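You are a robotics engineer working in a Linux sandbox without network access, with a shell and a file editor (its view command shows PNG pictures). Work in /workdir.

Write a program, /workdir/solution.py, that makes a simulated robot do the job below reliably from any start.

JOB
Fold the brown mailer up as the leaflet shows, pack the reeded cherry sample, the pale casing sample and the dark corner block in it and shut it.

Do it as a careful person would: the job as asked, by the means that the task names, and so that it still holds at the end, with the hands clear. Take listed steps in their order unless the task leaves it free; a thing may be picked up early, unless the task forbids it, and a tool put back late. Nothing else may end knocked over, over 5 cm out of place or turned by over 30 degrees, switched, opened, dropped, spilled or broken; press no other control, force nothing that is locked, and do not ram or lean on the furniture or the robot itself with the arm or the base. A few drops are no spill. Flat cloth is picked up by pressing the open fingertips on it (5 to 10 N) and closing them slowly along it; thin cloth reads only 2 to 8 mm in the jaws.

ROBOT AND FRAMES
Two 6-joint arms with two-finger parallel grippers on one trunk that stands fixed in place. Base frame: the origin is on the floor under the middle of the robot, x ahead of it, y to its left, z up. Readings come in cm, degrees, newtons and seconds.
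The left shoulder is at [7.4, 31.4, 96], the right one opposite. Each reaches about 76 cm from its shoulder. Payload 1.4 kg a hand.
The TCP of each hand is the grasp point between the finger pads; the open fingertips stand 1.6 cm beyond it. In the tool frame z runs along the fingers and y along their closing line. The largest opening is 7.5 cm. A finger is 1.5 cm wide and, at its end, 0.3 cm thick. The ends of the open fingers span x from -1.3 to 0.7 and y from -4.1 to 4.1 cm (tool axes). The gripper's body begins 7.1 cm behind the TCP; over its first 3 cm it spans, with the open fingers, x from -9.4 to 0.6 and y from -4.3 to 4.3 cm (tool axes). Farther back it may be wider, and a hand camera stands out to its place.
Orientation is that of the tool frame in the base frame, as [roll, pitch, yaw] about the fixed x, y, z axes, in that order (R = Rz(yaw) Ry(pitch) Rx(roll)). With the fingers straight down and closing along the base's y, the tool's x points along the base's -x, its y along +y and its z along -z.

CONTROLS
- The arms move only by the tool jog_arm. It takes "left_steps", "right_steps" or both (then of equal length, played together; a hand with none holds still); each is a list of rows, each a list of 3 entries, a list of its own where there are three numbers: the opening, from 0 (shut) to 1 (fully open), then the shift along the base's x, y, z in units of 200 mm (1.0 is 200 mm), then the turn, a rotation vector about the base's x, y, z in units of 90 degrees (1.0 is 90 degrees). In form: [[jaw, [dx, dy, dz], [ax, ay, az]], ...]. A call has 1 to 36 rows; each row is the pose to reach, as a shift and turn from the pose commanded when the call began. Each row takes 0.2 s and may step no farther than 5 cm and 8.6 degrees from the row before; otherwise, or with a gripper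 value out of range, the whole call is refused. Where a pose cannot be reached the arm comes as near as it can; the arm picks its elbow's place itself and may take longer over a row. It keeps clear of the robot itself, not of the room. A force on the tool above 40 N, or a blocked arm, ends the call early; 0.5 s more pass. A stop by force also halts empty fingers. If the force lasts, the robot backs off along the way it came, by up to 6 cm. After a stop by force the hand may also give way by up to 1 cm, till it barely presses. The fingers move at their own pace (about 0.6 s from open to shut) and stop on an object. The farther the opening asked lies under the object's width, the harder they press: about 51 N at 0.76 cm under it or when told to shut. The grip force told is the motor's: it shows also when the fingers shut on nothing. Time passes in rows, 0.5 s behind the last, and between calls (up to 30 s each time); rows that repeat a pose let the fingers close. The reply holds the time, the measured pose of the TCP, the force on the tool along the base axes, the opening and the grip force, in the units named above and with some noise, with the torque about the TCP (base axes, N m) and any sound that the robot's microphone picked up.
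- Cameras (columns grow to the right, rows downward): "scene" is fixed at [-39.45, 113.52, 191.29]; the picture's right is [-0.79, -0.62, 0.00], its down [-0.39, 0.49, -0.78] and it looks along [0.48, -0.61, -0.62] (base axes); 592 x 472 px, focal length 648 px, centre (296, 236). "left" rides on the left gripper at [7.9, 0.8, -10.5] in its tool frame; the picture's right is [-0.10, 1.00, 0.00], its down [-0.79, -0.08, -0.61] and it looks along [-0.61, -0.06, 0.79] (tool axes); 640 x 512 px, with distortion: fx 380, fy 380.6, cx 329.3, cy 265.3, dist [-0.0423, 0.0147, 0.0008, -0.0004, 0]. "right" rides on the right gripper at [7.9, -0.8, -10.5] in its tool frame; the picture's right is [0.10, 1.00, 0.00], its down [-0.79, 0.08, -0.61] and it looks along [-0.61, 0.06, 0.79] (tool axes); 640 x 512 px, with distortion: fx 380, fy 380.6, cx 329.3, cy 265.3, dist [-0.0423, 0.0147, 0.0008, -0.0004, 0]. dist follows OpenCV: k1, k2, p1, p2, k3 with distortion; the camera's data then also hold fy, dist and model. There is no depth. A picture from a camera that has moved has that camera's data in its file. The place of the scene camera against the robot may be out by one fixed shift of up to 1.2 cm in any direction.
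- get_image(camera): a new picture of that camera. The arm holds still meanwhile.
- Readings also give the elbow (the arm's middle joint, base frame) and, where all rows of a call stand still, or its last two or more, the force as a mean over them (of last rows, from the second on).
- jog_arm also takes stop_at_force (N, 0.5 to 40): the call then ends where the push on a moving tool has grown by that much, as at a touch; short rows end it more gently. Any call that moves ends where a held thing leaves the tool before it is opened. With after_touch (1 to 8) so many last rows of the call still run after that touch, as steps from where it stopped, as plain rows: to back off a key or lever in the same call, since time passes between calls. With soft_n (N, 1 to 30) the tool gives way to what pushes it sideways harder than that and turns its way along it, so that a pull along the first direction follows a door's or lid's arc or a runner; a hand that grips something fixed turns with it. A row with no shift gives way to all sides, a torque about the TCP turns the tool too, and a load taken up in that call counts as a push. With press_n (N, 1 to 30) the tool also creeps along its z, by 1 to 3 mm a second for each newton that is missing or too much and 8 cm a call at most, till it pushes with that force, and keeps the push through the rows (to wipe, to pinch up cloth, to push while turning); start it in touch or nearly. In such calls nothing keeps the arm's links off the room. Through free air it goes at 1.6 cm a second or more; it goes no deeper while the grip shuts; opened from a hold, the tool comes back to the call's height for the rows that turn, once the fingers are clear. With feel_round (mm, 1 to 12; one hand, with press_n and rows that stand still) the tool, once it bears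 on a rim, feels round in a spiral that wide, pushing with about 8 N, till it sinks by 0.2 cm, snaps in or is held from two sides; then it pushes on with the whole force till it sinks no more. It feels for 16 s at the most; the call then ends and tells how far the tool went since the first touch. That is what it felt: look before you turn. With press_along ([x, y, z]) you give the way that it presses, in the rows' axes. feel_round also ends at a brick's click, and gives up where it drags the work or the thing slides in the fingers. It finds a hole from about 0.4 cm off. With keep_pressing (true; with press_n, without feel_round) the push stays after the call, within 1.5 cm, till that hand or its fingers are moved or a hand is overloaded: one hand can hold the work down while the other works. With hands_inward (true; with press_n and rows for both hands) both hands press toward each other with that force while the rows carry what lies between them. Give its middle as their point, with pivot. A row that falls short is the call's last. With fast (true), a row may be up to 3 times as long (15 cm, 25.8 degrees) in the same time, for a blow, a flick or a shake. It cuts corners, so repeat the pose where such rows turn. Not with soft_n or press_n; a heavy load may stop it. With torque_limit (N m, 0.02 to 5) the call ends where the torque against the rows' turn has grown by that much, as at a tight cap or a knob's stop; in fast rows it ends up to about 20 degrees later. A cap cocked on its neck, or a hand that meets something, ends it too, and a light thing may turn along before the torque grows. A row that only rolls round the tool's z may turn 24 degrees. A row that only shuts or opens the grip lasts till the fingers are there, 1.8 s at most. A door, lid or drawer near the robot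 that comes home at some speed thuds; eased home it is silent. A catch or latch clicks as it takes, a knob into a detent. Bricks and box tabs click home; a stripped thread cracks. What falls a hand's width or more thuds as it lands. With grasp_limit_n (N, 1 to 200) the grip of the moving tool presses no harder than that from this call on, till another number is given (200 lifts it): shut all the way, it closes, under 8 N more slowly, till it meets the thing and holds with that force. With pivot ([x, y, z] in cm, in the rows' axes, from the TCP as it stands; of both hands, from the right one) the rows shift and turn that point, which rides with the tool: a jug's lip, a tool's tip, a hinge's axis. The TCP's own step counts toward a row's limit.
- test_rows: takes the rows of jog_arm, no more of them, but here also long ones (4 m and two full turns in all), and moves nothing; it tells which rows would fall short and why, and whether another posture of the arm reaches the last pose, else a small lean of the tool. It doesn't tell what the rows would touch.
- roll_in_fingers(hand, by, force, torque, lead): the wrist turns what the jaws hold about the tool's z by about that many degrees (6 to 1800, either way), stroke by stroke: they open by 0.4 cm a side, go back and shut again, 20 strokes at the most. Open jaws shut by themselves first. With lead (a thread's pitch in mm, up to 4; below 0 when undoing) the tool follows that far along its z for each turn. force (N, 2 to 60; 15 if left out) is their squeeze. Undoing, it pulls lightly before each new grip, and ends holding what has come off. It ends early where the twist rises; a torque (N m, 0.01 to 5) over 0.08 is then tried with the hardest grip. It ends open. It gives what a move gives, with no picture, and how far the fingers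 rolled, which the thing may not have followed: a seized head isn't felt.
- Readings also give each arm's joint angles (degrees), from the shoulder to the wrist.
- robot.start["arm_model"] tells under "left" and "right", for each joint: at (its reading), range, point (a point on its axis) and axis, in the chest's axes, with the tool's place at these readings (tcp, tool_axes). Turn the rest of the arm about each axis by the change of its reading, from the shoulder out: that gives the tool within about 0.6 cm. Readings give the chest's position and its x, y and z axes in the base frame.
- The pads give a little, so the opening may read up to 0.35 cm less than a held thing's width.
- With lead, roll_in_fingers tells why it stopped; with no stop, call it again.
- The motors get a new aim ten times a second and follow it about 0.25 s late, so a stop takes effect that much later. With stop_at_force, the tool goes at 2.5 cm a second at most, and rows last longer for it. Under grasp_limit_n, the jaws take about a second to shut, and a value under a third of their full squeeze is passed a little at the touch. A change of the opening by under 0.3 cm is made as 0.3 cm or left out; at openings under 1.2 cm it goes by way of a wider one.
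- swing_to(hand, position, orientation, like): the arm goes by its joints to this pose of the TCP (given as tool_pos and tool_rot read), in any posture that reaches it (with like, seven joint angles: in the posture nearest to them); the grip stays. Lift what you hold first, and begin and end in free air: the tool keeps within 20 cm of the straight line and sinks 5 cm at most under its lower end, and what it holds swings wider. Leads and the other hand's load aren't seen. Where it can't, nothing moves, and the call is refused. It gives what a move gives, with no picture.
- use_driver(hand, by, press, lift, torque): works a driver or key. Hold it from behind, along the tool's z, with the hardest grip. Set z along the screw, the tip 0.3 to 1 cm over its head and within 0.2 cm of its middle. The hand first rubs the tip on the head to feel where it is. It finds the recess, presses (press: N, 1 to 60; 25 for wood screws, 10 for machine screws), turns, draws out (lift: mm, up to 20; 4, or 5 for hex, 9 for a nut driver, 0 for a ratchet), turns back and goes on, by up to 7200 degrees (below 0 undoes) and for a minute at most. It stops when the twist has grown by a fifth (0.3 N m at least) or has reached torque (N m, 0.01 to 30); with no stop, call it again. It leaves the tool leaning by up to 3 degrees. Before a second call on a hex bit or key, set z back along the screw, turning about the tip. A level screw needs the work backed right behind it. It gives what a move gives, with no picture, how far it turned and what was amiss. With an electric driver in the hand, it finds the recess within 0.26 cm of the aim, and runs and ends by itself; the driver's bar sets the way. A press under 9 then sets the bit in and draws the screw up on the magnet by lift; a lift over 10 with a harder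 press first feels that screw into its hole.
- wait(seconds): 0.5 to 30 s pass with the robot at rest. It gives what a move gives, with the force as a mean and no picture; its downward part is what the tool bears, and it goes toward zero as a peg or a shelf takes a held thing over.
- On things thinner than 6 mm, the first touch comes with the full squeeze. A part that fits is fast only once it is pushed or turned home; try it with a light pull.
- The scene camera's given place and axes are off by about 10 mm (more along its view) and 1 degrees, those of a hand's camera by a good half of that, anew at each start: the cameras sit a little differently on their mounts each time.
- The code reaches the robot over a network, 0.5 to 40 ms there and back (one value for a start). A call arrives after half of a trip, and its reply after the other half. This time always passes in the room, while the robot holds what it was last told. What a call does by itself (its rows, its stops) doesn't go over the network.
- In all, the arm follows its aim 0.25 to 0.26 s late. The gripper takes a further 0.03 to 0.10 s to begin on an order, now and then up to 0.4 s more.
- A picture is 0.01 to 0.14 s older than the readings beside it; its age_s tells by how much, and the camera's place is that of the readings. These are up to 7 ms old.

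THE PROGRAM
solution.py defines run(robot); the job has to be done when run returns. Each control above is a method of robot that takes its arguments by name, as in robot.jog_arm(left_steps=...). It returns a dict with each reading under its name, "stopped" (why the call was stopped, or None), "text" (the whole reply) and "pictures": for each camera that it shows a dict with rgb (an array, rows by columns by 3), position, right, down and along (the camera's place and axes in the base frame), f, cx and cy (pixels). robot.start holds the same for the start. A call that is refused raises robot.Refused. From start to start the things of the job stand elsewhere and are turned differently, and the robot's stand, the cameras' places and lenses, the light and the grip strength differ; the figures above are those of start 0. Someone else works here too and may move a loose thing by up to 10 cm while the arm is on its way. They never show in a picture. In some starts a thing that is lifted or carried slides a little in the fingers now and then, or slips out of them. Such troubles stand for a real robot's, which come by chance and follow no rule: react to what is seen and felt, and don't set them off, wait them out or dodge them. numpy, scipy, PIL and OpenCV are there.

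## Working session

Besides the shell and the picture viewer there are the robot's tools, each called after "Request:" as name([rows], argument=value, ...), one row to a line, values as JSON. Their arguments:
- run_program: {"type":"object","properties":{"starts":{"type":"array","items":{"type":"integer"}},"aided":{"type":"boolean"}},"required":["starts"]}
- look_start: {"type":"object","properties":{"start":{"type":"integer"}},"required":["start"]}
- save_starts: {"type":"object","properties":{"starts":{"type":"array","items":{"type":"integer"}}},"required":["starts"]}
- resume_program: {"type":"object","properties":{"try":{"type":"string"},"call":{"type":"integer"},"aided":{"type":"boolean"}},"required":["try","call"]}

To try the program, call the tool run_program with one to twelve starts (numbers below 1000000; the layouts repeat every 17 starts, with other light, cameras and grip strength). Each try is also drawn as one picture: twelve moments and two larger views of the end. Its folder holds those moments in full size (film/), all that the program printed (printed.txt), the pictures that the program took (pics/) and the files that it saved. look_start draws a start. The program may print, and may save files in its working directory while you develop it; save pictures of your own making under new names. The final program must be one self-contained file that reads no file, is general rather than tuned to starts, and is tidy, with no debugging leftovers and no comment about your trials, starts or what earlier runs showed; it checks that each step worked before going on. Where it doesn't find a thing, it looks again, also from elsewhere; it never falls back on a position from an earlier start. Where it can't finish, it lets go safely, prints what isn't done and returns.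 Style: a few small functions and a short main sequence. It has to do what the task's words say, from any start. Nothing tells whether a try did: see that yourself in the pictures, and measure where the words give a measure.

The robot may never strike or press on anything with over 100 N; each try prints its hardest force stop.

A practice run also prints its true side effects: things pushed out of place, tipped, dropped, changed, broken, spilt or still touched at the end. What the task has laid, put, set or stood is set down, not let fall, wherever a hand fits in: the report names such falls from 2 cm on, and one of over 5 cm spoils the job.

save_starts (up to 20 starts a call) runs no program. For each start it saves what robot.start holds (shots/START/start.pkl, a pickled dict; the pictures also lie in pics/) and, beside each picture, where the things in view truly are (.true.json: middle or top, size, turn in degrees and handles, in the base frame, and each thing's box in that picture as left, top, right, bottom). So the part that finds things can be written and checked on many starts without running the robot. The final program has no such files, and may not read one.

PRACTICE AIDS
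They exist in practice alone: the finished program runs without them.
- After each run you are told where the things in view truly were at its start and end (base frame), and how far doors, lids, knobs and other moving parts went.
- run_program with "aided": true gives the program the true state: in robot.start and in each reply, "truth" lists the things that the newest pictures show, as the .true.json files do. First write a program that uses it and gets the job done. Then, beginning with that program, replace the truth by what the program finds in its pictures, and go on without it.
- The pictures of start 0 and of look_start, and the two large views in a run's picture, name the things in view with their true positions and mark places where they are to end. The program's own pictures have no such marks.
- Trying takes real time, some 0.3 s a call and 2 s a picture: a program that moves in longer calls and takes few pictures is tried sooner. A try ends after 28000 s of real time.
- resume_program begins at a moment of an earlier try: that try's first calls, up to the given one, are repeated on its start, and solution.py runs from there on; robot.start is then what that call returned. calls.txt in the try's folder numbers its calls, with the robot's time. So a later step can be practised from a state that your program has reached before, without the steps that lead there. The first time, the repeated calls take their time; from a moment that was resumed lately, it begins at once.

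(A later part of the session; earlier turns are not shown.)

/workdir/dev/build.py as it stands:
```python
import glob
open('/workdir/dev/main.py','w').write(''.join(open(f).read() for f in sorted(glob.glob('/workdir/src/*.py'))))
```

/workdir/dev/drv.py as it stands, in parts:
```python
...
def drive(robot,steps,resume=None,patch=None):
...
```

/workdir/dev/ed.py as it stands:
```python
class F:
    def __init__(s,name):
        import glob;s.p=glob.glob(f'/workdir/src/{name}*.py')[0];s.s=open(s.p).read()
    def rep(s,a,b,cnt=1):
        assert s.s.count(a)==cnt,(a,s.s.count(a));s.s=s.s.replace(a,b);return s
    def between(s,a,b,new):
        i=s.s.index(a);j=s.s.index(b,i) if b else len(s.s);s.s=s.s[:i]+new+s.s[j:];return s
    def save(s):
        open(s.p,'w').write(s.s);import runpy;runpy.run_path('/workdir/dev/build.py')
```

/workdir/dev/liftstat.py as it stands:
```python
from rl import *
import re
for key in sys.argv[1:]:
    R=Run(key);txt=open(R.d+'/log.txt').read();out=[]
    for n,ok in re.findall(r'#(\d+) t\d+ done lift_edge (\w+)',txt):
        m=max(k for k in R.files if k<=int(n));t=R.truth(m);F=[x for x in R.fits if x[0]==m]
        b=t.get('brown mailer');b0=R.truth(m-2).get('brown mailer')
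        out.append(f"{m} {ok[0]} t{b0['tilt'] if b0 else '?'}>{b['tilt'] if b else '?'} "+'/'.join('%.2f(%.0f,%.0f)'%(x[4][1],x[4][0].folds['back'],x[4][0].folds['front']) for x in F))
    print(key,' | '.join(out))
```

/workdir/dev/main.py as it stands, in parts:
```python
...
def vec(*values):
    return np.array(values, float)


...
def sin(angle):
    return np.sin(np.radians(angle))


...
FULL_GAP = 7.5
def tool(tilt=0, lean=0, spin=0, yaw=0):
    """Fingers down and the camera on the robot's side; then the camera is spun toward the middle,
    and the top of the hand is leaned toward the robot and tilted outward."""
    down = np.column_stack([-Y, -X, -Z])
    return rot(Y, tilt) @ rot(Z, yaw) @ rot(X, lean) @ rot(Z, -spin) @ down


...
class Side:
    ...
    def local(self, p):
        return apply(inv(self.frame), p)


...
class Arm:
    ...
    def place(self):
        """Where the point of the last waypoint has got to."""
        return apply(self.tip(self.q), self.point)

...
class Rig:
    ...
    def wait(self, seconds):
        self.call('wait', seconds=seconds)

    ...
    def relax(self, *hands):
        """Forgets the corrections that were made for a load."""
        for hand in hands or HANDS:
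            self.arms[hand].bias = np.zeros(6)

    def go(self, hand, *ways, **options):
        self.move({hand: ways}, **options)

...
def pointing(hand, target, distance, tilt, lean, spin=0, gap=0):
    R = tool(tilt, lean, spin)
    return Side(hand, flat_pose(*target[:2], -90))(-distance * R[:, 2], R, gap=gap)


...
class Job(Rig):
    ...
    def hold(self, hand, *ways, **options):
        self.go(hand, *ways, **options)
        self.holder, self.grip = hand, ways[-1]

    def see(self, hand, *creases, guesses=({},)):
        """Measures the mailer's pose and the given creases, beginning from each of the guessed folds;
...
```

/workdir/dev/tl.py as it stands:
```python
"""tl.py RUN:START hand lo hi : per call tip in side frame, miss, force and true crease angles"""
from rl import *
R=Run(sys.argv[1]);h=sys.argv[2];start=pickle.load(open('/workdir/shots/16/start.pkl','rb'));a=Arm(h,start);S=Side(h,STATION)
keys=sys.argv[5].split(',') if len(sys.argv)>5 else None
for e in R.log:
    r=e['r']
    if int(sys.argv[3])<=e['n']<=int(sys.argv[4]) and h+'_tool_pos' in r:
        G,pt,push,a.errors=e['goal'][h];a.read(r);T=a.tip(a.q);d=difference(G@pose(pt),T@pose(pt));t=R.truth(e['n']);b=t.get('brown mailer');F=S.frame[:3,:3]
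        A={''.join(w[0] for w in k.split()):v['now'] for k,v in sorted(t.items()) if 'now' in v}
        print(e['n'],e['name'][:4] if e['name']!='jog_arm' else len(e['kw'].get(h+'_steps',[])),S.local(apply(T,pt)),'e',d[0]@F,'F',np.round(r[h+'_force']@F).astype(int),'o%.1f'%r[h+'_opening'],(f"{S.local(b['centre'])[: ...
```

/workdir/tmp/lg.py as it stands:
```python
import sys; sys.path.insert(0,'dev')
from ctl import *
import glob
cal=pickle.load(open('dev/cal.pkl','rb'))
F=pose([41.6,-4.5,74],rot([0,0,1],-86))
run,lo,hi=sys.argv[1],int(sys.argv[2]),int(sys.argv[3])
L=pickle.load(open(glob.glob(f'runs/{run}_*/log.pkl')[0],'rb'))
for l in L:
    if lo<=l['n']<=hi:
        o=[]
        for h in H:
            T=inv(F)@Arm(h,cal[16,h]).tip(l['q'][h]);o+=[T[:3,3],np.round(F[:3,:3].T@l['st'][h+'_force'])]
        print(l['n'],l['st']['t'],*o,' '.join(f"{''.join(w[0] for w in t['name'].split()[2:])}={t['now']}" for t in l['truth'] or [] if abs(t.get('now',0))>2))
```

```bash
cd /workdir && python - <<'EOF'
import sys;sys.path.insert(0,'dev')
from ed import F
F('d').rep("""    job.go('right', at(0, floor, inward=7, down=.5), at(0, .7, inward=7), step=.15)
    job.go('right', arc(1.5), arc(2.24, 12, 12), arc(3.2, 29, 21, 5), arc(3.2, 29, 21, -8, inward=2.8), step=.5, turn=7)
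""","""    job.go('right', at(0, floor, inward=7, down=.5), *map(arc, (0, .2, .45, .8, 1.5)), arc(2.24, 12, 12),
           arc(3.2, 29, 21, 5), arc(3.2, 29, 21, -8, inward=2.8), step=.8)
""").save()
EOF
```

```text
(no output)
```

Request:
resume_program(try="106_start24", call=142, aided=true)

```text
start 24: the program ran to its end; ended at 388 s after 87 calls; force stops 1, the hardest at 40 N; side effects: none; picture: runs/109_start24/film.png
truly, at the start (base frame, cm): brown mailer middle [33.4, -26.9, 74.1], turned 76.0 degrees; reeded cherry sample middle [41.4, 9.1, 74.9], turned 55.0 degrees; brown mailer inside top [33.0, -26.8, 74.3], turned 76.0 degrees; pale casing sample middle [40.8, 23.7, 74.9], turned -86.0 degrees; dark corner block middle [49.0, -46.8, 74.9], turned -77.0 degrees; brown mailer back wall middle [24.9, -24.8, 74.1], turned to -0.0 degrees (shut 90.0, open 0.0); brown mailer left back ear middle [22.1, -36.5, 74.1], turned to 0.0 degrees (shut 90.0, open 0.0); brown mailer left outer wall middle [30.3, -39.5, 74.1], turned to -0.0 degrees (shut 90.0, open 0.0); brown mailer lid middle [16.5, -22.7, 74.1], turned to -0.0 degrees (shut 90.0, open 0.0); brown mailer front wall middle [41.9, -29.0, 74.1], turned to 0.0 degrees (shut 90.0, open 0.0); brown mailer right back ear middle [27.9, -13.2, 74.1], turned to 0.0 degrees (shut 90.0, open 0.0); brown mailer right outer wall middle [36.6, -14.3, 74.1], turned to -0.0 degrees (shut 90.0, open 0.0); brown mailer left wall top middle [29.4, -42.9, 74.1], turned to 0.0 degrees (shut 90.0, open 0.0); brown mailer left lid wing middle [13.8, -33.4, 74.1], turned to 0.0 degrees (shut 90.0, open 0.0); brown mailer left front ear middle [38.9, -40.6, 74.1], turned to -0.0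 degrees (shut 90.0, open 0.0); brown mailer right lid wing middle [19.1, -12.0, 74.1], turned to 0.0 degrees (shut 90.0, open 0.0)
truly, at the end (base frame, cm): brown mailer middle [39.7, 0.2, 74.2], turned 2.0 degrees; brown mailer inside top [39.7, 0.6, 74.3], turned 2.0 degrees; pale casing sample middle [56.6, 41.2, 74.9], turned -79.0 degrees; dark corner block middle [50.4, -50.0, 74.9], turned -99.0 degrees; brown mailer back wall middle [39.3, 9.0, 74.2], turned to 0.0 degrees (shut 90.0, open 0.0); brown mailer front wall middle [40.1, -8.5, 74.2], turned to -0.1 degrees (shut 90.0, open 0.0); brown mailer right outer wall middle [52.7, 0.8, 74.2], turned to 0.1 degrees (shut 90.0, open 0.0); brown mailer left outer wall middle [26.7, -0.3, 74.2], turned to 0.0 degrees (shut 90.0, open 0.0); brown mailer left front ear middle [28.1, -8.9, 74.2], turned to 0.1 degrees (shut 90.0, open 0.0); brown mailer right back ear middle [51.3, 9.4, 74.2], turned to 0.3 degrees (shut 90.0, open 0.0); brown mailer left back ear middle [27.4, 8.4, 74.2], turned to 0.3 degrees (shut 90.0, open 0.0); brown mailer right front ear middle [52.0, -7.9, 74.2], turned to 0.1 degrees (shut 90.0, open 0.0); brown mailer right wall top middle [56.2, 0.9, 74.2], turned to -0.1 degrees (shut 90.0, open 0.0); brown mailer left wall top middle [23.2, -0.4, 74.2], turned to -0.1 degrees (shut 90.0, open 0.0); brown mailer lid middle [39.0, 17.7, 74.2], turned to -0.0 degrees (shut 90.0, open 0.0); brown mailer right inner wall middle [59.6, 1.0, 74.2], turned to -0.1 degrees (shut 90.0, open 0.0)
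truly, parts that move: brown mailer back wall turns from 90 (shut) to 0 (open) degrees: -0 at the start, -0 to 1.7 on the way, 0 at the end; brown mailer left back ear turns from 90 (shut) to 0 (open) degrees: 0 at the start, 0 to 0.3 on the way, 0.3 at the end; brown mailer left outer wall turns from 90 (shut) to 0 (open) degrees: -0 at the start, -0 to 0.4 on the way, 0 at the end; brown mailer lid turns from 90 (shut) to 0 (open) degrees: -0 at the start, -0 to 1.2 on the way, -0 at the end; brown mailer front wall turns from 90 (shut) to 0 (open) degrees: 0 at the start, -0.2 to 1.5 on the way, -0.1 at the end; brown mailer right back ear turns from 90 (shut) to 0 (open) degrees: 0 at the start, 0 to 0.3 on the way, 0.3 at the end; brown mailer right outer wall turns from 90 (shut) to 0 (open) degrees: -0 at the start, -0 to 0.4 on the way, 0.1 at the end; brown mailer left wall top turns from 90 (shut) to 0 (open) degrees: 0 at the start, -0.1 to 0 on the way, -0.1 at the end
FAIL 229 Trouble('the blank could not be lifted')
real 220 sim 388
```

```bash
cd /workdir && python dev/liftstat.py 109:24; python dev/tl.py 109:24 right 149 180 fw,bw | cut -c1-150 | grep -v "t0 bw"
```

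```text
109:24 151 F t0>0 0.83(-0,4)/0.64(2,1) | 157 F t0>0 0.82(-0,4)/0.64(2,0) | 165 F t0>0 0.85(1,2)/0.83(1,2) | 171 F t0>0 0.81(-0,1)/0.79(1,-4) | 179 F t0>0 0.81(0,5)/0.83(1,4) | 194 F t0>0 0.23(7,-55)/0.00(10,0) | 200 F t0>0 0.03(-4,11)/0.00(10,0) | 208 F t0>0 0.06(4,-34)/0.00(10,0) | 214 F t0>0 0.08(6,-54)/0.00(10,0) | 222 F t0>0 0.06(3,-22)/0.00(10,0) | 228 F t0>0 0.07(3,-22)/0.00(10,0)
```

```bash
cd /workdir && python dev/lg.py 109:24 175 210 | cut -c1-200 | head; python dev/tl.py 109:24 right 181 193 fw,bw | cut -c1-150; cat > dev/liftexp.py <<'EOF'
from drv import *
def attempt(job,tilt0=0,yaw0=7,lean0=-5,off=.15,z1=.7,astep=.5,aturn=7,f=7,down=.5,pause=0,merge=False):
    side, arm, gap, half = job.side('right'), job.arms['right'], 6.75, 3.5
    def at(out, z, tilt=tilt0, lean=lean0, yaw=yaw0, inward=0, down=0):
        return side([11.95 + out, half - 2, z], tool(tilt, lean, 90, yaw), vec(-inward, 0, -down), gap, vec(.54, half, 0))
    def arc(z, *slant, inward=f):
        return at(np.sqrt(17.6 ** 2 - z * z) - 17.6, z, *slant, inward=inward)
    job.relax('right')
    job.go('right', at(-1, 3), at(-1, 1)); job.go('right', at(-1, 0, down=2), at(-1, 1.2), at(1, 1.2), step=.6)
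    job.go('right', at(1, -.4, down=.5), step=.3)
    floor = side.local(arm.place())[2] - .25
    job.go('right', *[at(0, floor, inward=force, down=down) for force in (f*.57, f+1, f+1)], step=.2)
    T=job.robot.truth;s=f"fw0 {T['front wall']['now']}"
    job.go('right', at(0, floor, inward=f, down=down), at(0, z1, inward=f), step=off)
    s+=f" slip {side.local(arm.place())[2]-floor-.25-17.6*sin(T['back wall']['now'])-6.3*sin(T['front wall']['now']):.2f}"
    if pause: job.wait(pause)
    job.go('right', arc(1.5), arc(2.24, max(12,tilt0), 12), arc(3.2, 29, 21, 5), arc(3.2, 29, 21, -8, inward=2.8), step=astep, turn=aturn)
    s+=f" -> bw {T['back wall']['now']} fw {T['front wall']['now']}"
    job.go('right', at(4, 4, 29, 21, -8), at(3, 5, 10, 10))
    return s
def holding(job):
    def h(out, z, down=0, tilt=55): return job.side('left')([out, 0, z], tool(tilt), -down * Z)
    job.relax(); job.go('left', h(12, 8), h(8.5, 1.2)); job.hold('left', h(8.5, .1, 2), h(8.5, .1, 14), step=.4)
    job.go('right', pointing('right', job.mailer.T[:3, 3] - 9 * Y, 18, 15, 5, gap=FULL_GAP)); job.see('right')
def series(V):
    def f(job):
        holding(job)
        for v in V:
            try: print(v,attempt(job,**v))
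            except Hitch as e: print(v,e);return
    return [('exp',f)]
EOF
cat > solution.py <<'EOF'
import sys; sys.path.insert(0,'/workdir/dev')
from liftexp import *
V=[{},dict(tilt0=7),dict(tilt0=14),dict(tilt0=-5),dict(off=.07),dict(yaw0=15),dict(yaw0=3),dict(lean0=-12),dict(f=4),dict(down=4),dict(z1=.3),dict(tilt0=7,off=.07),{}]
def run(robot): drive(robot,series(V),resume='106_start24/make_room')
EOF
```

```text
180 done lift_edge False [0.0, 6.89]
184 STOPPED stopped in row 14 (right hand): the force on the tool passed its limit at 40 N (the readings are from after the stop); the commanded pose is n
184   trouble in move stopped in row 14 (right hand): the force on the tool passed its limit at 40 N (the readings are from after the stop); the commanded
184   trouble in lift_edge stopped in row 14 (right hand): the force on the tool passed its limit at 40 N (the readings are from after the stop); the comm
186 let_go right
189 r 81/83/82 39.7,-9.1 -1.8 | 39.9,-8.6,74.1 -1 t0  | 
195 done lift_edge False [0.0, 6.89]
201 done lift_edge False [0.0, 6.89]
203 r 23/0/3/0/79 39.6,-5.8 -0.4 | 39.9,-5.5,74.2 0 t0  | 
209 done lift_edge False [0.0, 6.89]
181 8 [22.6 -2.1  1. ] e [0.1 0.  0. ] F [1 1 2] o6.9 [ 9.2 -2.9] -1 t0 bw=0 fw=1  
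182 5 [22.7 -2.2  0.1] e [ 0.2 -0.1  0.5] F [2 0 7] o6.9 [ 9.2 -2.9] -1 t0 bw=0 fw=1  
183 9 [21.5 -2.2  0.2] e [-0.1 -0.2  0.3] F [10 -3  5] o6.9 [ 9.2 -2.9] -1 t0 bw=-0 fw=0  
184 15 [21.5 -2.2  3. ] e [ 0.2 -0.2 -0.2] F [0 0 0] o6.9 [ 8.7 -2.9] -1 t3 bw=2 fw=2 stopped in row 14 (right hand) 
185 0 [21.5 -2.2  3. ] e [-0.  0.  0.] F [ 1 -1  0] o6.9 [ 8.7 -3. ] -1 t3 bw=2 fw=2  
186 22 [ 37.9 -15.3  23. ] e [-0.1 -0.3  0. ] F [ 1 -2 -3] o0.0 [ 8.6 -3.1] -1 t0 bw=-0 fw=1  
187 8 [23.2 -5.1 17.2] e [-0.  -0.3 -0.2] F [ 1 -1  0] o7.5 [ 8.6 -3.1] -1 t0 bw=-0 fw=1  
188 swin [23.2 -4.8 17.1] e [-0.1  0.  -0.2] F [ 0 -4 -1] o7.5 [ 8.6 -3.1] -1 t0 bw=-0 fw=1  
190 18 [22.1 -2.3  1.1] e [ 0.  -0.1  0.1] F [1 0 1] o6.9 [ 8.6 -3.1] -1 t0 bw=-0 fw=1  
191 5 [22.1 -2.4  0.1] e [ 0.1 -0.2  0.5] F [ 0 -2  6] o6.9 [ 8.6 -3.1] -1 t0 bw=-0 fw=1  
192 9 [17.5 -2.   0.8] e [-3.5  0.2  0.9] F [ 1 -1  1] o6.9 [ 5.7 -3.1] 0 t0 bw=-0 fw=1  
193 15 [19.6 -2.8  3.6] e [-1.2 -0.6  0.4] F [ 2  3 -2] o6.9 [ 5.7 -3.1] 0 t0 bw=-0 fw=1  
```

Request:
resume_program(try="106_start24", call=142, aided=true)

```text
start 24: the program ran to its end; ended at 410 s after 95 calls; force stops 0; side effects: sample box back is still touched; picture: runs/110_start24/film.png
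truly, at the start (base frame, cm): brown mailer middle [33.4, -26.9, 74.1], turned 76.0 degrees; reeded cherry sample middle [41.4, 9.1, 74.9], turned 55.0 degrees; brown mailer inside top [33.0, -26.8, 74.3], turned 76.0 degrees; pale casing sample middle [40.8, 23.7, 74.9], turned -86.0 degrees; dark corner block middle [49.0, -46.8, 74.9], turned -77.0 degrees; brown mailer back wall middle [24.9, -24.8, 74.1], turned to -0.0 degrees (shut 90.0, open 0.0); brown mailer left back ear middle [22.1, -36.5, 74.1], turned to 0.0 degrees (shut 90.0, open 0.0); brown mailer left outer wall middle [30.3, -39.5, 74.1], turned to -0.0 degrees (shut 90.0, open 0.0); brown mailer lid middle [16.5, -22.7, 74.1], turned to -0.0 degrees (shut 90.0, open 0.0); brown mailer front wall middle [41.9, -29.0, 74.1], turned to 0.0 degrees (shut 90.0, open 0.0); brown mailer right back ear middle [27.9, -13.2, 74.1], turned to 0.0 degrees (shut 90.0, open 0.0); brown mailer right outer wall middle [36.6, -14.3, 74.1], turned to -0.0 degrees (shut 90.0, open 0.0); brown mailer left wall top middle [29.4, -42.9, 74.1], turned to 0.0 degrees (shut 90.0, open 0.0); brown mailer left lid wing middle [13.8, -33.4, 74.1], turned to 0.0 degrees (shut 90.0, open 0.0); brown mailer left front ear middle [38.9, -40.6, 74.1], turned to -0.0 degrees (shut 90.0, open 0.0); brown mailer right lid wing middle [19.1, -12.0, 74.1], turned to 0.0 degrees (shut 90.0, open 0.0)
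truly, at the end (base frame, cm): brown mailer middle [40.2, -9.4, 74.2], turned 0.0 degrees; brown mailer inside top [40.2, -9.0, 74.3], turned 0.0 degrees; pale casing sample middle [56.6, 41.2, 74.9], turned -79.0 degrees; dark corner block middle [50.4, -50.0, 74.9], turned -99.0 degrees; brown mailer back wall middle [40.1, -0.5, 74.1], turned to 0.0 degrees (shut 90.0, open 0.0); brown mailer lid middle [40.1, 8.1, 74.1], turned to 0.0 degrees (shut 90.0, open 0.0); brown mailer front wall middle [40.3, -18.1, 74.2], turned to -0.0 degrees (shut 90.0, open 0.0); brown mailer right back ear middle [52.1, -0.6, 74.2], turned to 0.2 degrees (shut 90.0, open 0.0); brown mailer left back ear middle [28.1, -0.8, 74.2], turned to 0.2 degrees (shut 90.0, open 0.0); brown mailer left front ear middle [28.3, -18.1, 74.2], turned to 0.1 degrees (shut 90.0, open 0.0); brown mailer right lid wing middle [51.1, 8.2, 74.2], turned to 0.2 degrees (shut 90.0, open 0.0); brown mailer left lid wing middle [29.0, 8.0, 74.2], turned to 0.2 degrees (shut 90.0, open 0.0); brown mailer tuck flap middle [40.0, 16.4, 74.2], turned to -0.0 degrees (shut 90.0, open 0.0); brown mailer right outer wall middle [53.2, -9.3, 74.2], turned to 0.4 degrees (shut 90.0, open 0.0); brown mailer left outer wall middle [27.2, -9.5, 74.2], turned to 0.4 degrees (shut 90.0, open 0.0); brown mailer right front ear middle [52.3, -17.9, 74.2], turned to 0.1 degrees (shut 90.0, open 0.0)
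truly, parts that move: brown mailer back wall turns from 90 (shut) to 0 (open) degrees: -0 at the start, -0 to 1.6 on the way, 0 at the end; brown mailer left back ear turns from 90 (shut) to 0 (open) degrees: 0 at the start, 0 to 0.2 on the way, 0.2 at the end; brown mailer left outer wall turns from 90 (shut) to 0 (open) degrees: -0 at the start, -0 to 0.4 on the way, 0.4 at the end; brown mailer lid turns from 90 (shut) to 0 (open) degrees: -0 at the start, -0 to 0.1 on the way, 0 at the end; brown mailer front wall turns from 90 (shut) to 0 (open) degrees: 0 at the start, -0.1 to 1.1 on the way, -0 at the end; brown mailer right back ear turns from 90 (shut) to 0 (open) degrees: 0 at the start, 0 to 0.2 on the way, 0.2 at the end; brown mailer right outer wall turns from 90 (shut) to 0 (open) degrees: -0 at the start, -0 to 0.4 on the way, 0.4 at the end; brown mailer left wall top turns from 90 (shut) to 0 (open) degrees: 0 at the start, -0.1 to 0 on the way, -0.1 at the end
{} fw0 -0.0 slip 0.17 -> bw 0.1 fw 0.5
{'tilt0': 7} fw0 -0.1 slip 0.19 -> bw -0.0 fw 0.6
{'tilt0': 14} fw0 -0.0 slip 1.32 -> bw 0.0 fw -0.0
{'tilt0': -5} fw0 -0.0 slip 0.19 -> bw 0.0 fw 0.5
{'off': 0.07} fw0 -0.0 slip 0.22 -> bw 0.1 fw 0.4
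{'yaw0': 15} fw0 -0.1 slip 0.17 -> bw 0.0 fw 1.0
{'yaw0': 3} fw0 -0.1 slip 0.26 -> bw 0.1 fw 1.1
{'lean0': -12} fw0 -0.1 slip 0.19 -> bw -0.0 fw 0.3
{'f': 4} fw0 -0.1 slip 0.16 -> bw -0.0 fw -0.0
{'down': 4} fw0 -0.1 slip 0.17 -> bw -0.0 fw 0.6
{'z1': 0.3} fw0 -0.1 slip 0.13 -> bw 0.1 fw 0.1
{'tilt0': 7, 'off': 0.07} fw0 -0.1 slip 1.59 -> bw 0.0 fw -0.1
{} fw0 -0.1 slip 0.18 -> bw 0.0 fw -0.0
exp 237; real 302 sim 410
```

```bash
cd /workdir && cat src/d_fold.py
```

```text
# ---------------------------------------------------------------- the back and front walls

HALF_DEPTH = 5.65  # from the base's middle to the creases of these walls
SET_TIME = 9  # how long a crease is held so that it keeps its fold


def across(angle):
    """The way a panel's edge moves while it is raised through this angle."""
    return spoke(angle + 90)


def pinches_card(job, hand):
    return .1 < job.arms[hand].opening < .5


def lift_edge(job):
    """Raises the front wall's edge by friction with one finger and slips the other finger under it."""
    side, arm, gap, half = job.side('right'), job.arms['right'], 6.75, 3.5

    def at(out, z, tilt=0, lean=-5, yaw=7, inward=0, down=0):
        return side([11.95 + out, half - 2, z], tool(tilt, lean, 90, yaw), vec(-inward, 0, -down), gap,
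                    vec(.54, half, 0))

    def arc(z, *slant, inward=7):
        return at(np.sqrt(17.6 ** 2 - z * z) - 17.6, z, *slant, inward=inward)

    job.relax('right')
    job.go('right', at(4, 10), at(2.5, 5), at(1, 1))
    job.go('right', at(1, -.4, down=.5), step=.3)
    floor = side.local(arm.place())[2] - .25
    job.go('right', *[at(0, floor, inward=force, down=.5) for force in (4, 8, 8)], step=.2)
    job.go('right', at(0, floor, inward=7, down=.5), *map(arc, (0, .2, .45, .8, 1.5)), arc(2.24, 12, 12),
           arc(3.2, 29, 21, 5), arc(3.2, 29, 21, -8, inward=2.8), step=.8)
    picture = job.look('right')
    folds = best(picture.fit(job.mailer.folded({'back': angle}, root='back'), ('back', 'front'), (), (.7, .4))
                 for angle in (0, 10))[0].folds
    if 17.6 * sin(folds['back']) + 6.3 * sin(folds['front']) < 2:
        job.go('right', at(1, 6, 10, 10))
        return False
    point = vec(.54, -half, -2.2)
    place = side.local(apply(arm.tip(arm.goal), point))
    job.go('right', side(place + .5 * Z, tool(29, 21, 90, -13), gap=gap, point=point),
           side(place + Z, tool(22, 33, 90, -10), gap=gap, point=point), turn=5)
    job.go('right', side([9.45, -2, 2.6], tool(55), gap=5.25, point=pad(5.25)), step=.5, turn=5)
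    return True


def pinch_base(job):
    """With a finger under the front wall, reaches in over it and pinches the base."""
    side, crease = job.side('right'), vec(-HALF_DEPTH, -4, .15)
    job.go('right', *[side(crease + 17.6 * spoke(angle) + (4 - angle / 6) * Y, tool(54, angle - 10), gap=5.25,
                           point=pad(5.25) - 2.4 * Z) for angle in (18, 26, 34)])
    job.go('right', *[side(crease + 10.3 * spoke(33), tool(56, 24), gap=gap, point=pad(gap))
                      for gap in (5.25, 3.75, 3, 2.25, 1.5, .75, .3, 0, 0, 0)], step=1)
    return pinches_card(job, 'right')


@retried('the blank could not be lifted', 6)
def get_under_blank(job):
    job.go('right', pointing('right', job.mailer.T[:3, 3] - 9 * Y, 18, 15, 5, gap=FULL_GAP))
    job.see('right')
    return any(lift_edge(job) for _ in range(2)) and pinch_base(job)


def take_base(job):
    """The left hand holds the blank down till the right one has its base between the fingers."""
    def holding(out, z, down=0, tilt=55):
        return job.side('left')([out, 0, z], tool(tilt), -down * Z)

    job.relax()
    job.go('left', holding(12, 8), holding(8.5, 1.2))
    job.hold('left', holding(8.5, .1, 2), holding(8.5, .1, 14), step=.4)
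    get_under_blank(job)
    job.go('left', holding(8.5, .3), holding(12, 3.5), holding(32, 10, tilt=30), aloft('left'))
    job.holder = None


def at_crease(hand, y):
    """A hand's side of the back crease, once the blank has been slid to bring that to y."""
    return Side(hand, flat_pose(FLAT_PLACE[0, 3], y))


def on_base(y, angle, push=ORIGIN, gap=0, radius=10.3):
    return at_crease('right', y)(vec(0, -4, .15) + radius * spoke(angle), tool(90 - angle, 24), push, gap)


def flip_base(job, y):
    """Turns the base over against the table, which folds the back crease as far as the ears allow."""
    def at(crease, angle, down=0):
        way = on_base(crease, angle, -down * Z)
        return way._replace(T=way.T @ pose(4.93 * Z), point=4.93 * Z)

    job.go('right', at(-24, 33), *[at(-24, angle, 3) for angle in range(40, 131, 5)], at(-24, 135, 5))
    job.wait(6)
    job.go('right', *[at(-24, angle, 2) for angle in range(130, 69, -10)], at(-20, 70), at(y, 70),
           *[at(y, angle, 1) for angle in (60, 45, 35, 25)], within=.2)


def overfold_back(job, y):
    """A left fingertip folds the back wall far enough that it will stand upright."""
    side, crease, base = at_crease('left', y), vec(0, -3.5, .15), 25

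    def at(wall, force=0):
        return side(crease + 5.2 * spoke(wall - base) - .2 * across(wall - base),
                    tool(np.interp(wall, [80, 150], [60, 45]), 20), force * across(wall - base))

    def beside(out, z, tilt):
        return side(crease + [out, 0, z], tool(tilt, 20))

    job.relax('left')
    job.go('left', beside(24, 8, 50), beside(12, 3.5, 60), at(70), within=.3)
    for walls in (80, 90, 100), (110, 120, 130), (138, 145), (151, 156), (160,):
        stages = [(wall, np.interp(wall, [70, 130, 158], [0, 10, 16])) for wall in walls]
        job.move({'left': [at(*stage) for stage in stages],
                  'right': [on_base(y, base, .3 * force * across(base) - [.7 * force * sin(wall - base), 0, 2])
                            for wall, force in stages]}, step=.5, within=.3, tries=2)
    job.wait(12)
    job.relax()
    job.move({'left': [at(140, 7), at(120, 4), at(100), at(80), beside(14, 4, 60), beside(28, 9, 40), aloft('left')],
              'right': [on_base(y, base, vec(-inward, 0, -1)) for inward in (5, 3, 0)]})


def fold_back_wall(job):
    y = 2
    take_base(job)
    flip_base(job, y)
    overfold_back(job, y)
    if not pinches_card(job, 'right'):
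        raise Trouble('the blank slipped out of the fingers')
    job.go('right', *[on_base(y, angle, -Z) for angle in (40, 55, 70, 86)], within=.2)
    job.relax()
    job.go('right', *[on_base(y, 86, gap=gap) for gap in (2.2, 5.2, 5.2)], on_base(y, 86, gap=5.2, radius=22),
           aloft('right'))
    job.mailer = Mailer(flat_pose(FLAT_PLACE[0, 3], y - HALF_DEPTH), {'back': 78}, 'back')


def on_front_wall(job, back, front=0, radius=3.2, gap=0, down=0):
    """The left fingers on both faces of the front wall, while the back wall lies on the table."""
    place = vec(HALF_DEPTH, -5, .15) + 11.3 * spoke(180 - back) + radius * spoke(180 - back - front)
    return job.side('left')(place, tool(back + front - 90, 28), -down * Z, gap)


@retried('the front wall could not be pinched')
def take_front_wall(job):
    job.relax()
    job.go('left', pointing('left', apply(job.mailer.T, [2, 9, 0]), 26, 30, 12))
    back, _ = job.see('left', 'back', 'front')
    job.go('left', on_front_wall(job, back, 0, 13, 6), on_front_wall(job, back, gap=6), within=.2)
    job.go('left', *[on_front_wall(job, back, gap=gap) for gap in (4.5, 3, 1.5, .75, 0, 0, 0)])
    return pinches_card(job, 'left') or let_go(job, 'left')


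def fold_front_wall(job):
    """The left hand pinches the front wall, lays the base down and turns the box to face the robot."""
    take_front_wall(job)
    job.go('left', on_front_wall(job, min(job.mailer.folds['back'], 70)),
           *[on_front_wall(job, 60 * (1 - t), 90 * t) for t in np.linspace(0, 1, 6)],
           on_front_wall(job, 0, 90, down=2), step=1.5, turn=4)
    way, T = on_front_wall(job, 0, 90, down=1), job.mailer.T
    job.go('left', *[way._replace(T=blend(T, STATION, t) @ inv(T) @ way.T) for t in np.linspace(.1, 1, 10)], turn=5)
    job.mailer = Mailer(STATION, {'back': 82, 'front': 90})
    job.hold('left', job.side('left')([5, -HALF_DEPTH, 3.35], tool(28, 0, -90), -4 * Z))
    if not pinches_card(job, 'left'):
        raise Trouble('the front wall slipped out of the fingers')


# ---------------------------------------------------------------- the side walls

def overlook(job, hand, *creases, **options):
    """Looks at the box from the hand's side and measures it."""
    job.relax(hand)
    job.go(hand, job.side(hand)([22.5, -7, 18], tool(35, 11)), step=3)
    return job.see(hand, *creases, **options)


def fold_of(job, hand, flap, expected, wall='back'):
    """Looks at the box and gives the fold of a flap."""
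    overlook(job, hand, wall, guesses=[{flap: expected * share} for share in (1, .6, 0)])
    job.expect({flap: job.picture.scan(job.mailer, flap)})
    return job.mailer.folds[flap]


def rocked(job, hand, angle):
    """The holding hand's waypoint that lifts the working hand's end of the box off the table."""
    edge = job.side(OTHER[hand]).frame @ pose(9.8 * X)
    return job.grip._replace(T=edge @ pose(R=rot(Y, angle)) @ inv(edge) @ job.grip.T, push=ORIGIN)


@retried('the {} {} ear does not stay folded')
def fold_ear(job, hand, wall):
    """A fingertip swings the ear of the 'back' or 'front' wall inward, far enough that it stays."""
    side, end = job.side(hand), 1 if wall == 'back' else -1

    def at(angle, radius=4, z=None, force=0):
        if wall == 'back':  # the hand leans late, or it would bear on the ear's top edge
            slope, z = 89, z or 1.8
            slant = (np.interp(angle, [75, 105], [50, 45]),
                     np.interp(angle, [-25, 0, 30, 60, 90, 105], [9, 0, 0, 12, 35, 45]))
        else:
            slope, z = 90, z or 3
            slant = np.interp(angle, [45, 110], [15, 40]), 25 - max(0, angle) / 14.5
        inside = radius * sin(angle) - .6 * cos(angle)
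        return side([9.5 + radius * cos(angle) + .5 * sin(angle),
                     end * (HALF_DEPTH + z * cos(slope) - inside * sin(slope)), z * sin(slope) + inside * cos(slope)],
                    tool(*slant), -force * vec(sin(angle), end * cos(angle), 0))

    if wall == 'back':  # this ear may have been bent far outward on the table
        approach, last = [at(0, 14, 12), at(-25, 8, 4), at(-56, 6.3), at(-56), at(-40), at(-25)], 141
    else:
        approach, last = [at(-30, 5, 11), at(-32)], 136
    job.go(hand, *approach, step=2, within=.3)
    for angles in (0, 15, 30), (45, 60), (75, 90), (105, 120), (last,):
        job.go(hand, *[at(angle, force=min(2, 1 + angle / 45)) for angle in angles], step=1, within=.3, tries=3)
    job.wait(SET_TIME)
    job.relax(hand)
    job.go(hand, at(110), at(90), at(70), at(60, 5, 10))
    return fold_of(job, hand, f'{hand} {wall} ear', 82) > 74


def swing_up(job, hand, start, arc):
    """Rocks the box, slips a fingertip under its side flap and takes that up along the arc."""
    side = job.side(hand)
    job.move({OTHER[hand]: [rocked(job, hand, 8)],
              hand: [side([start[0], 0, 10], tool(45, 25)), side([start[0], 0, start[2]], tool(56, 25))]}, within=.3)
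    job.go(hand, side([start[1], 0, start[2]], tool(56, 25)), step=1)
    job.move({OTHER[hand]: [rocked(job, hand, 8), rocked(job, hand, 4), job.grip], hand: arc}, step=1)


@retried('the top of the {} wall does not stay folded')
def crease_top(job, hand):
    """Pre-folds the narrow top of the side wall while the front ear still holds the outer wall down."""
    side = job.side(hand)

    def arc(angle, force=0):
        return side(vec(16.12, 0, .15) + 4.5 * spoke(angle) - .35 * across(angle),
                    tool(55 - max(0, angle - 110) * .4, 25), force * across(angle))

    swing_up(job, hand, (27, 20.5, 1.2), [arc(angle) for angle in (20, 35, 50)])
    for angles in (70, 90, 110), (125, 140, 152):
        job.go(hand, *[arc(angle, 3) for angle in angles], step=1, within=.3)
    job.wait(SET_TIME)
    job.relax(hand)
    job.go(hand, arc(130), arc(100), arc(80), side([22, 0, 10], tool(35, 25)))
    return fold_of(job, hand, f'{hand} top', 85) > 58


def straighten_back(job, hand):
    """Nudges the back wall from behind, by its wing, till it is nearly upright; any farther, and the
    wing would be in the side wall's way."""
    def at(out, away, z=12.5):
        return job.side(hand)([out, away, z], tool(55, 8))

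    for depth in 7.6, 7.2, 6.8:
        if job.mailer.folds['back'] >= 85.5:
            return
        job.go(hand, at(19, 6, 14), at(17, 11, 13.5), at(10.5, 10.5), at(10.5, 9))
        job.go(hand, at(10.5, depth), step=.4, within=.2)
        job.relax(hand)
        job.go(hand, at(10.5, 9), at(10.5, 10), at(19, 10, 14))
        overlook(job, hand, 'back')
    if job.mailer.folds['back'] < 81:
        raise Trouble('the back wall does not stay upright')


@retried('the {} outer wall does not stay up')
def raise_outer_wall(job, hand):
    side = job.side(hand)

    def arc(angle, force=0):
        return side(vec(9.83, 0, .15) + 4.6 * spoke(angle) - .35 * across(angle), tool(58, 25), force * across(angle))

    swing_up(job, hand, (21.5, 14.8, 1), [arc(angle) for angle in (20, 32, 45)])
    job.go(hand, *[arc(angle, angle / 15) for angle in (55, 65, 75, 83, 90)], step=.5, within=.3)
    job.wait(7)
    job.relax(hand)
    job.go(hand, arc(70), arc(45), side([17, 0, 4], tool(58, 25)), side([21, 0, 9], tool(50, 25)))
    return fold_of(job, hand, f'{hand} outer', 48) > 37


@retried('the {} inner wall does not lock', 2)
def lock_inner_wall(job, hand):
    """One finger backs the outer wall while the other folds the inner wall down till its tabs click home."""
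    overlook(job, hand, 'back', f'{hand} outer')
    straighten_back(job, hand)
    side = job.side(hand)

    def at(place, tilt, gap, push=ORIGIN):
        return side(place + .3 * Y, tool(tilt, 28), push, gap, pad(gap))

    def outer(angle, radius, tilt, force=0):
        return at(vec(9.83, 0, .15) + radius * spoke(angle) - .15 * across(angle), tilt,
                  (6.4 - radius) / sin(tilt + angle - 90), force * (across(angle) - spoke(angle)))

    def inner(angle, radius, tilt):
        x, _, z = vec(9.13, 0, 6.44) - radius * spoke(angle) + .15 * across(angle)
        gap = (10 - x) / cos(tilt)
        return at(vec(10, 0, z - gap * sin(tilt)), tilt, gap, -2 * cos(angle) * Z)

    clicks = job.clicks
    job.go(hand, at(vec(21, 0, 8), 58, 6), at(vec(19, 0, 6), 58, 6), at(vec(16, 0, 4.4), 58, 6), within=.3)
    job.go(hand, outer(50, 4.5, 58), step=.5)
    job.go(hand, outer(60, 4.4, 50, 1), outer(70, 4.3, 42, 2), outer(80, 4.1, 33, 2), outer(90, 3.95, 24, 3),
           step=.4, turn=4, within=.3, tries=2)
    job.go(hand, inner(15, 4.7, 12), inner(30, 4.9, 6), inner(45, 5, 3), inner(60, 5.3, 1),
           step=.4, turn=4, within=.3, tries=2)
    job.go(hand, *[at(vec(10, 0, 1.6), 0, gap) for gap in (3.2, 2.8, 2.4, 2, 1.6, 1.2, .7, 0, 0, 0)], step=.4, turn=4)
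    for forces in (3,), (3,), (200, 3), (3,):  # the tabs sink into their slots only under a light grip
        for force in forces:
            job.jaws(hand, 0, force)
        job.wait(SET_TIME)
        job.jaws(hand, 2)
        if job.clicks >= clicks + 2:
            job.expect({f'{hand} {name}': 90 for name in ('outer', 'top', 'inner', 'back ear', 'front ear')})
            return True
    return let_go(job, hand)


def seat_inner_wall(job, hand):
    """The inner finger strokes down the locked wall and draws its tabs all the way into their slots."""
    def at(z, force=0):
        return job.side(hand)([9 - .5 * (force == 0), .3, z], tool(0, 28), force * (X - Z), 3, -pad(3))

    job.relax(hand)
    job.go(hand, at(1.6), at(4.2))
    job.go(hand, at(4.2, 3), at(2.2, 3), at(2.2, 3), at(2.2), step=.3)


def fold_side(job, hand):
    overlook(job, hand, 'back')
    fold_ear(job, hand, 'back')
    crease_top(job, hand)
    fold_ear(job, hand, 'front')
    straighten_back(job, hand)
    raise_outer_wall(job, hand)
    lock_inner_wall(job, hand)
    seat_inner_wall(job, hand)


def astride(side, gap=0, z=2.8, down=0):
    """The fingers on both faces of a finished side wall, the wrist leaning out of the other one's way."""
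    return side([9.5, .3, z], tool(0, 40), -down * Z, gap)


def fold_right_side(job):
    fold_side(job, 'right')
    side, held = job.side('right'), job.grip._replace(push=ORIGIN, gap=3.75)
    job.relax()
    job.hold('right', *[astride(side, gap) for gap in (2.2, 2.2, .8, 0, 0)], astride(side, down=4))
    job.go('left', held, held, held, held._replace(T=pose([0, 5, 10]) @ held.T))


def fold_left_side(job):
    fold_side(job, 'left')
    job.relax()
    job.move({side.hand: [*[astride(side, 2.6)] * 3, astride(side, 2.6, 12), side([24, -6, 22], tool(10, 10))]
              for side in map(job.side, HANDS)})
    job.holder = None
    job.expect({'back': 90, 'front': 90})
```

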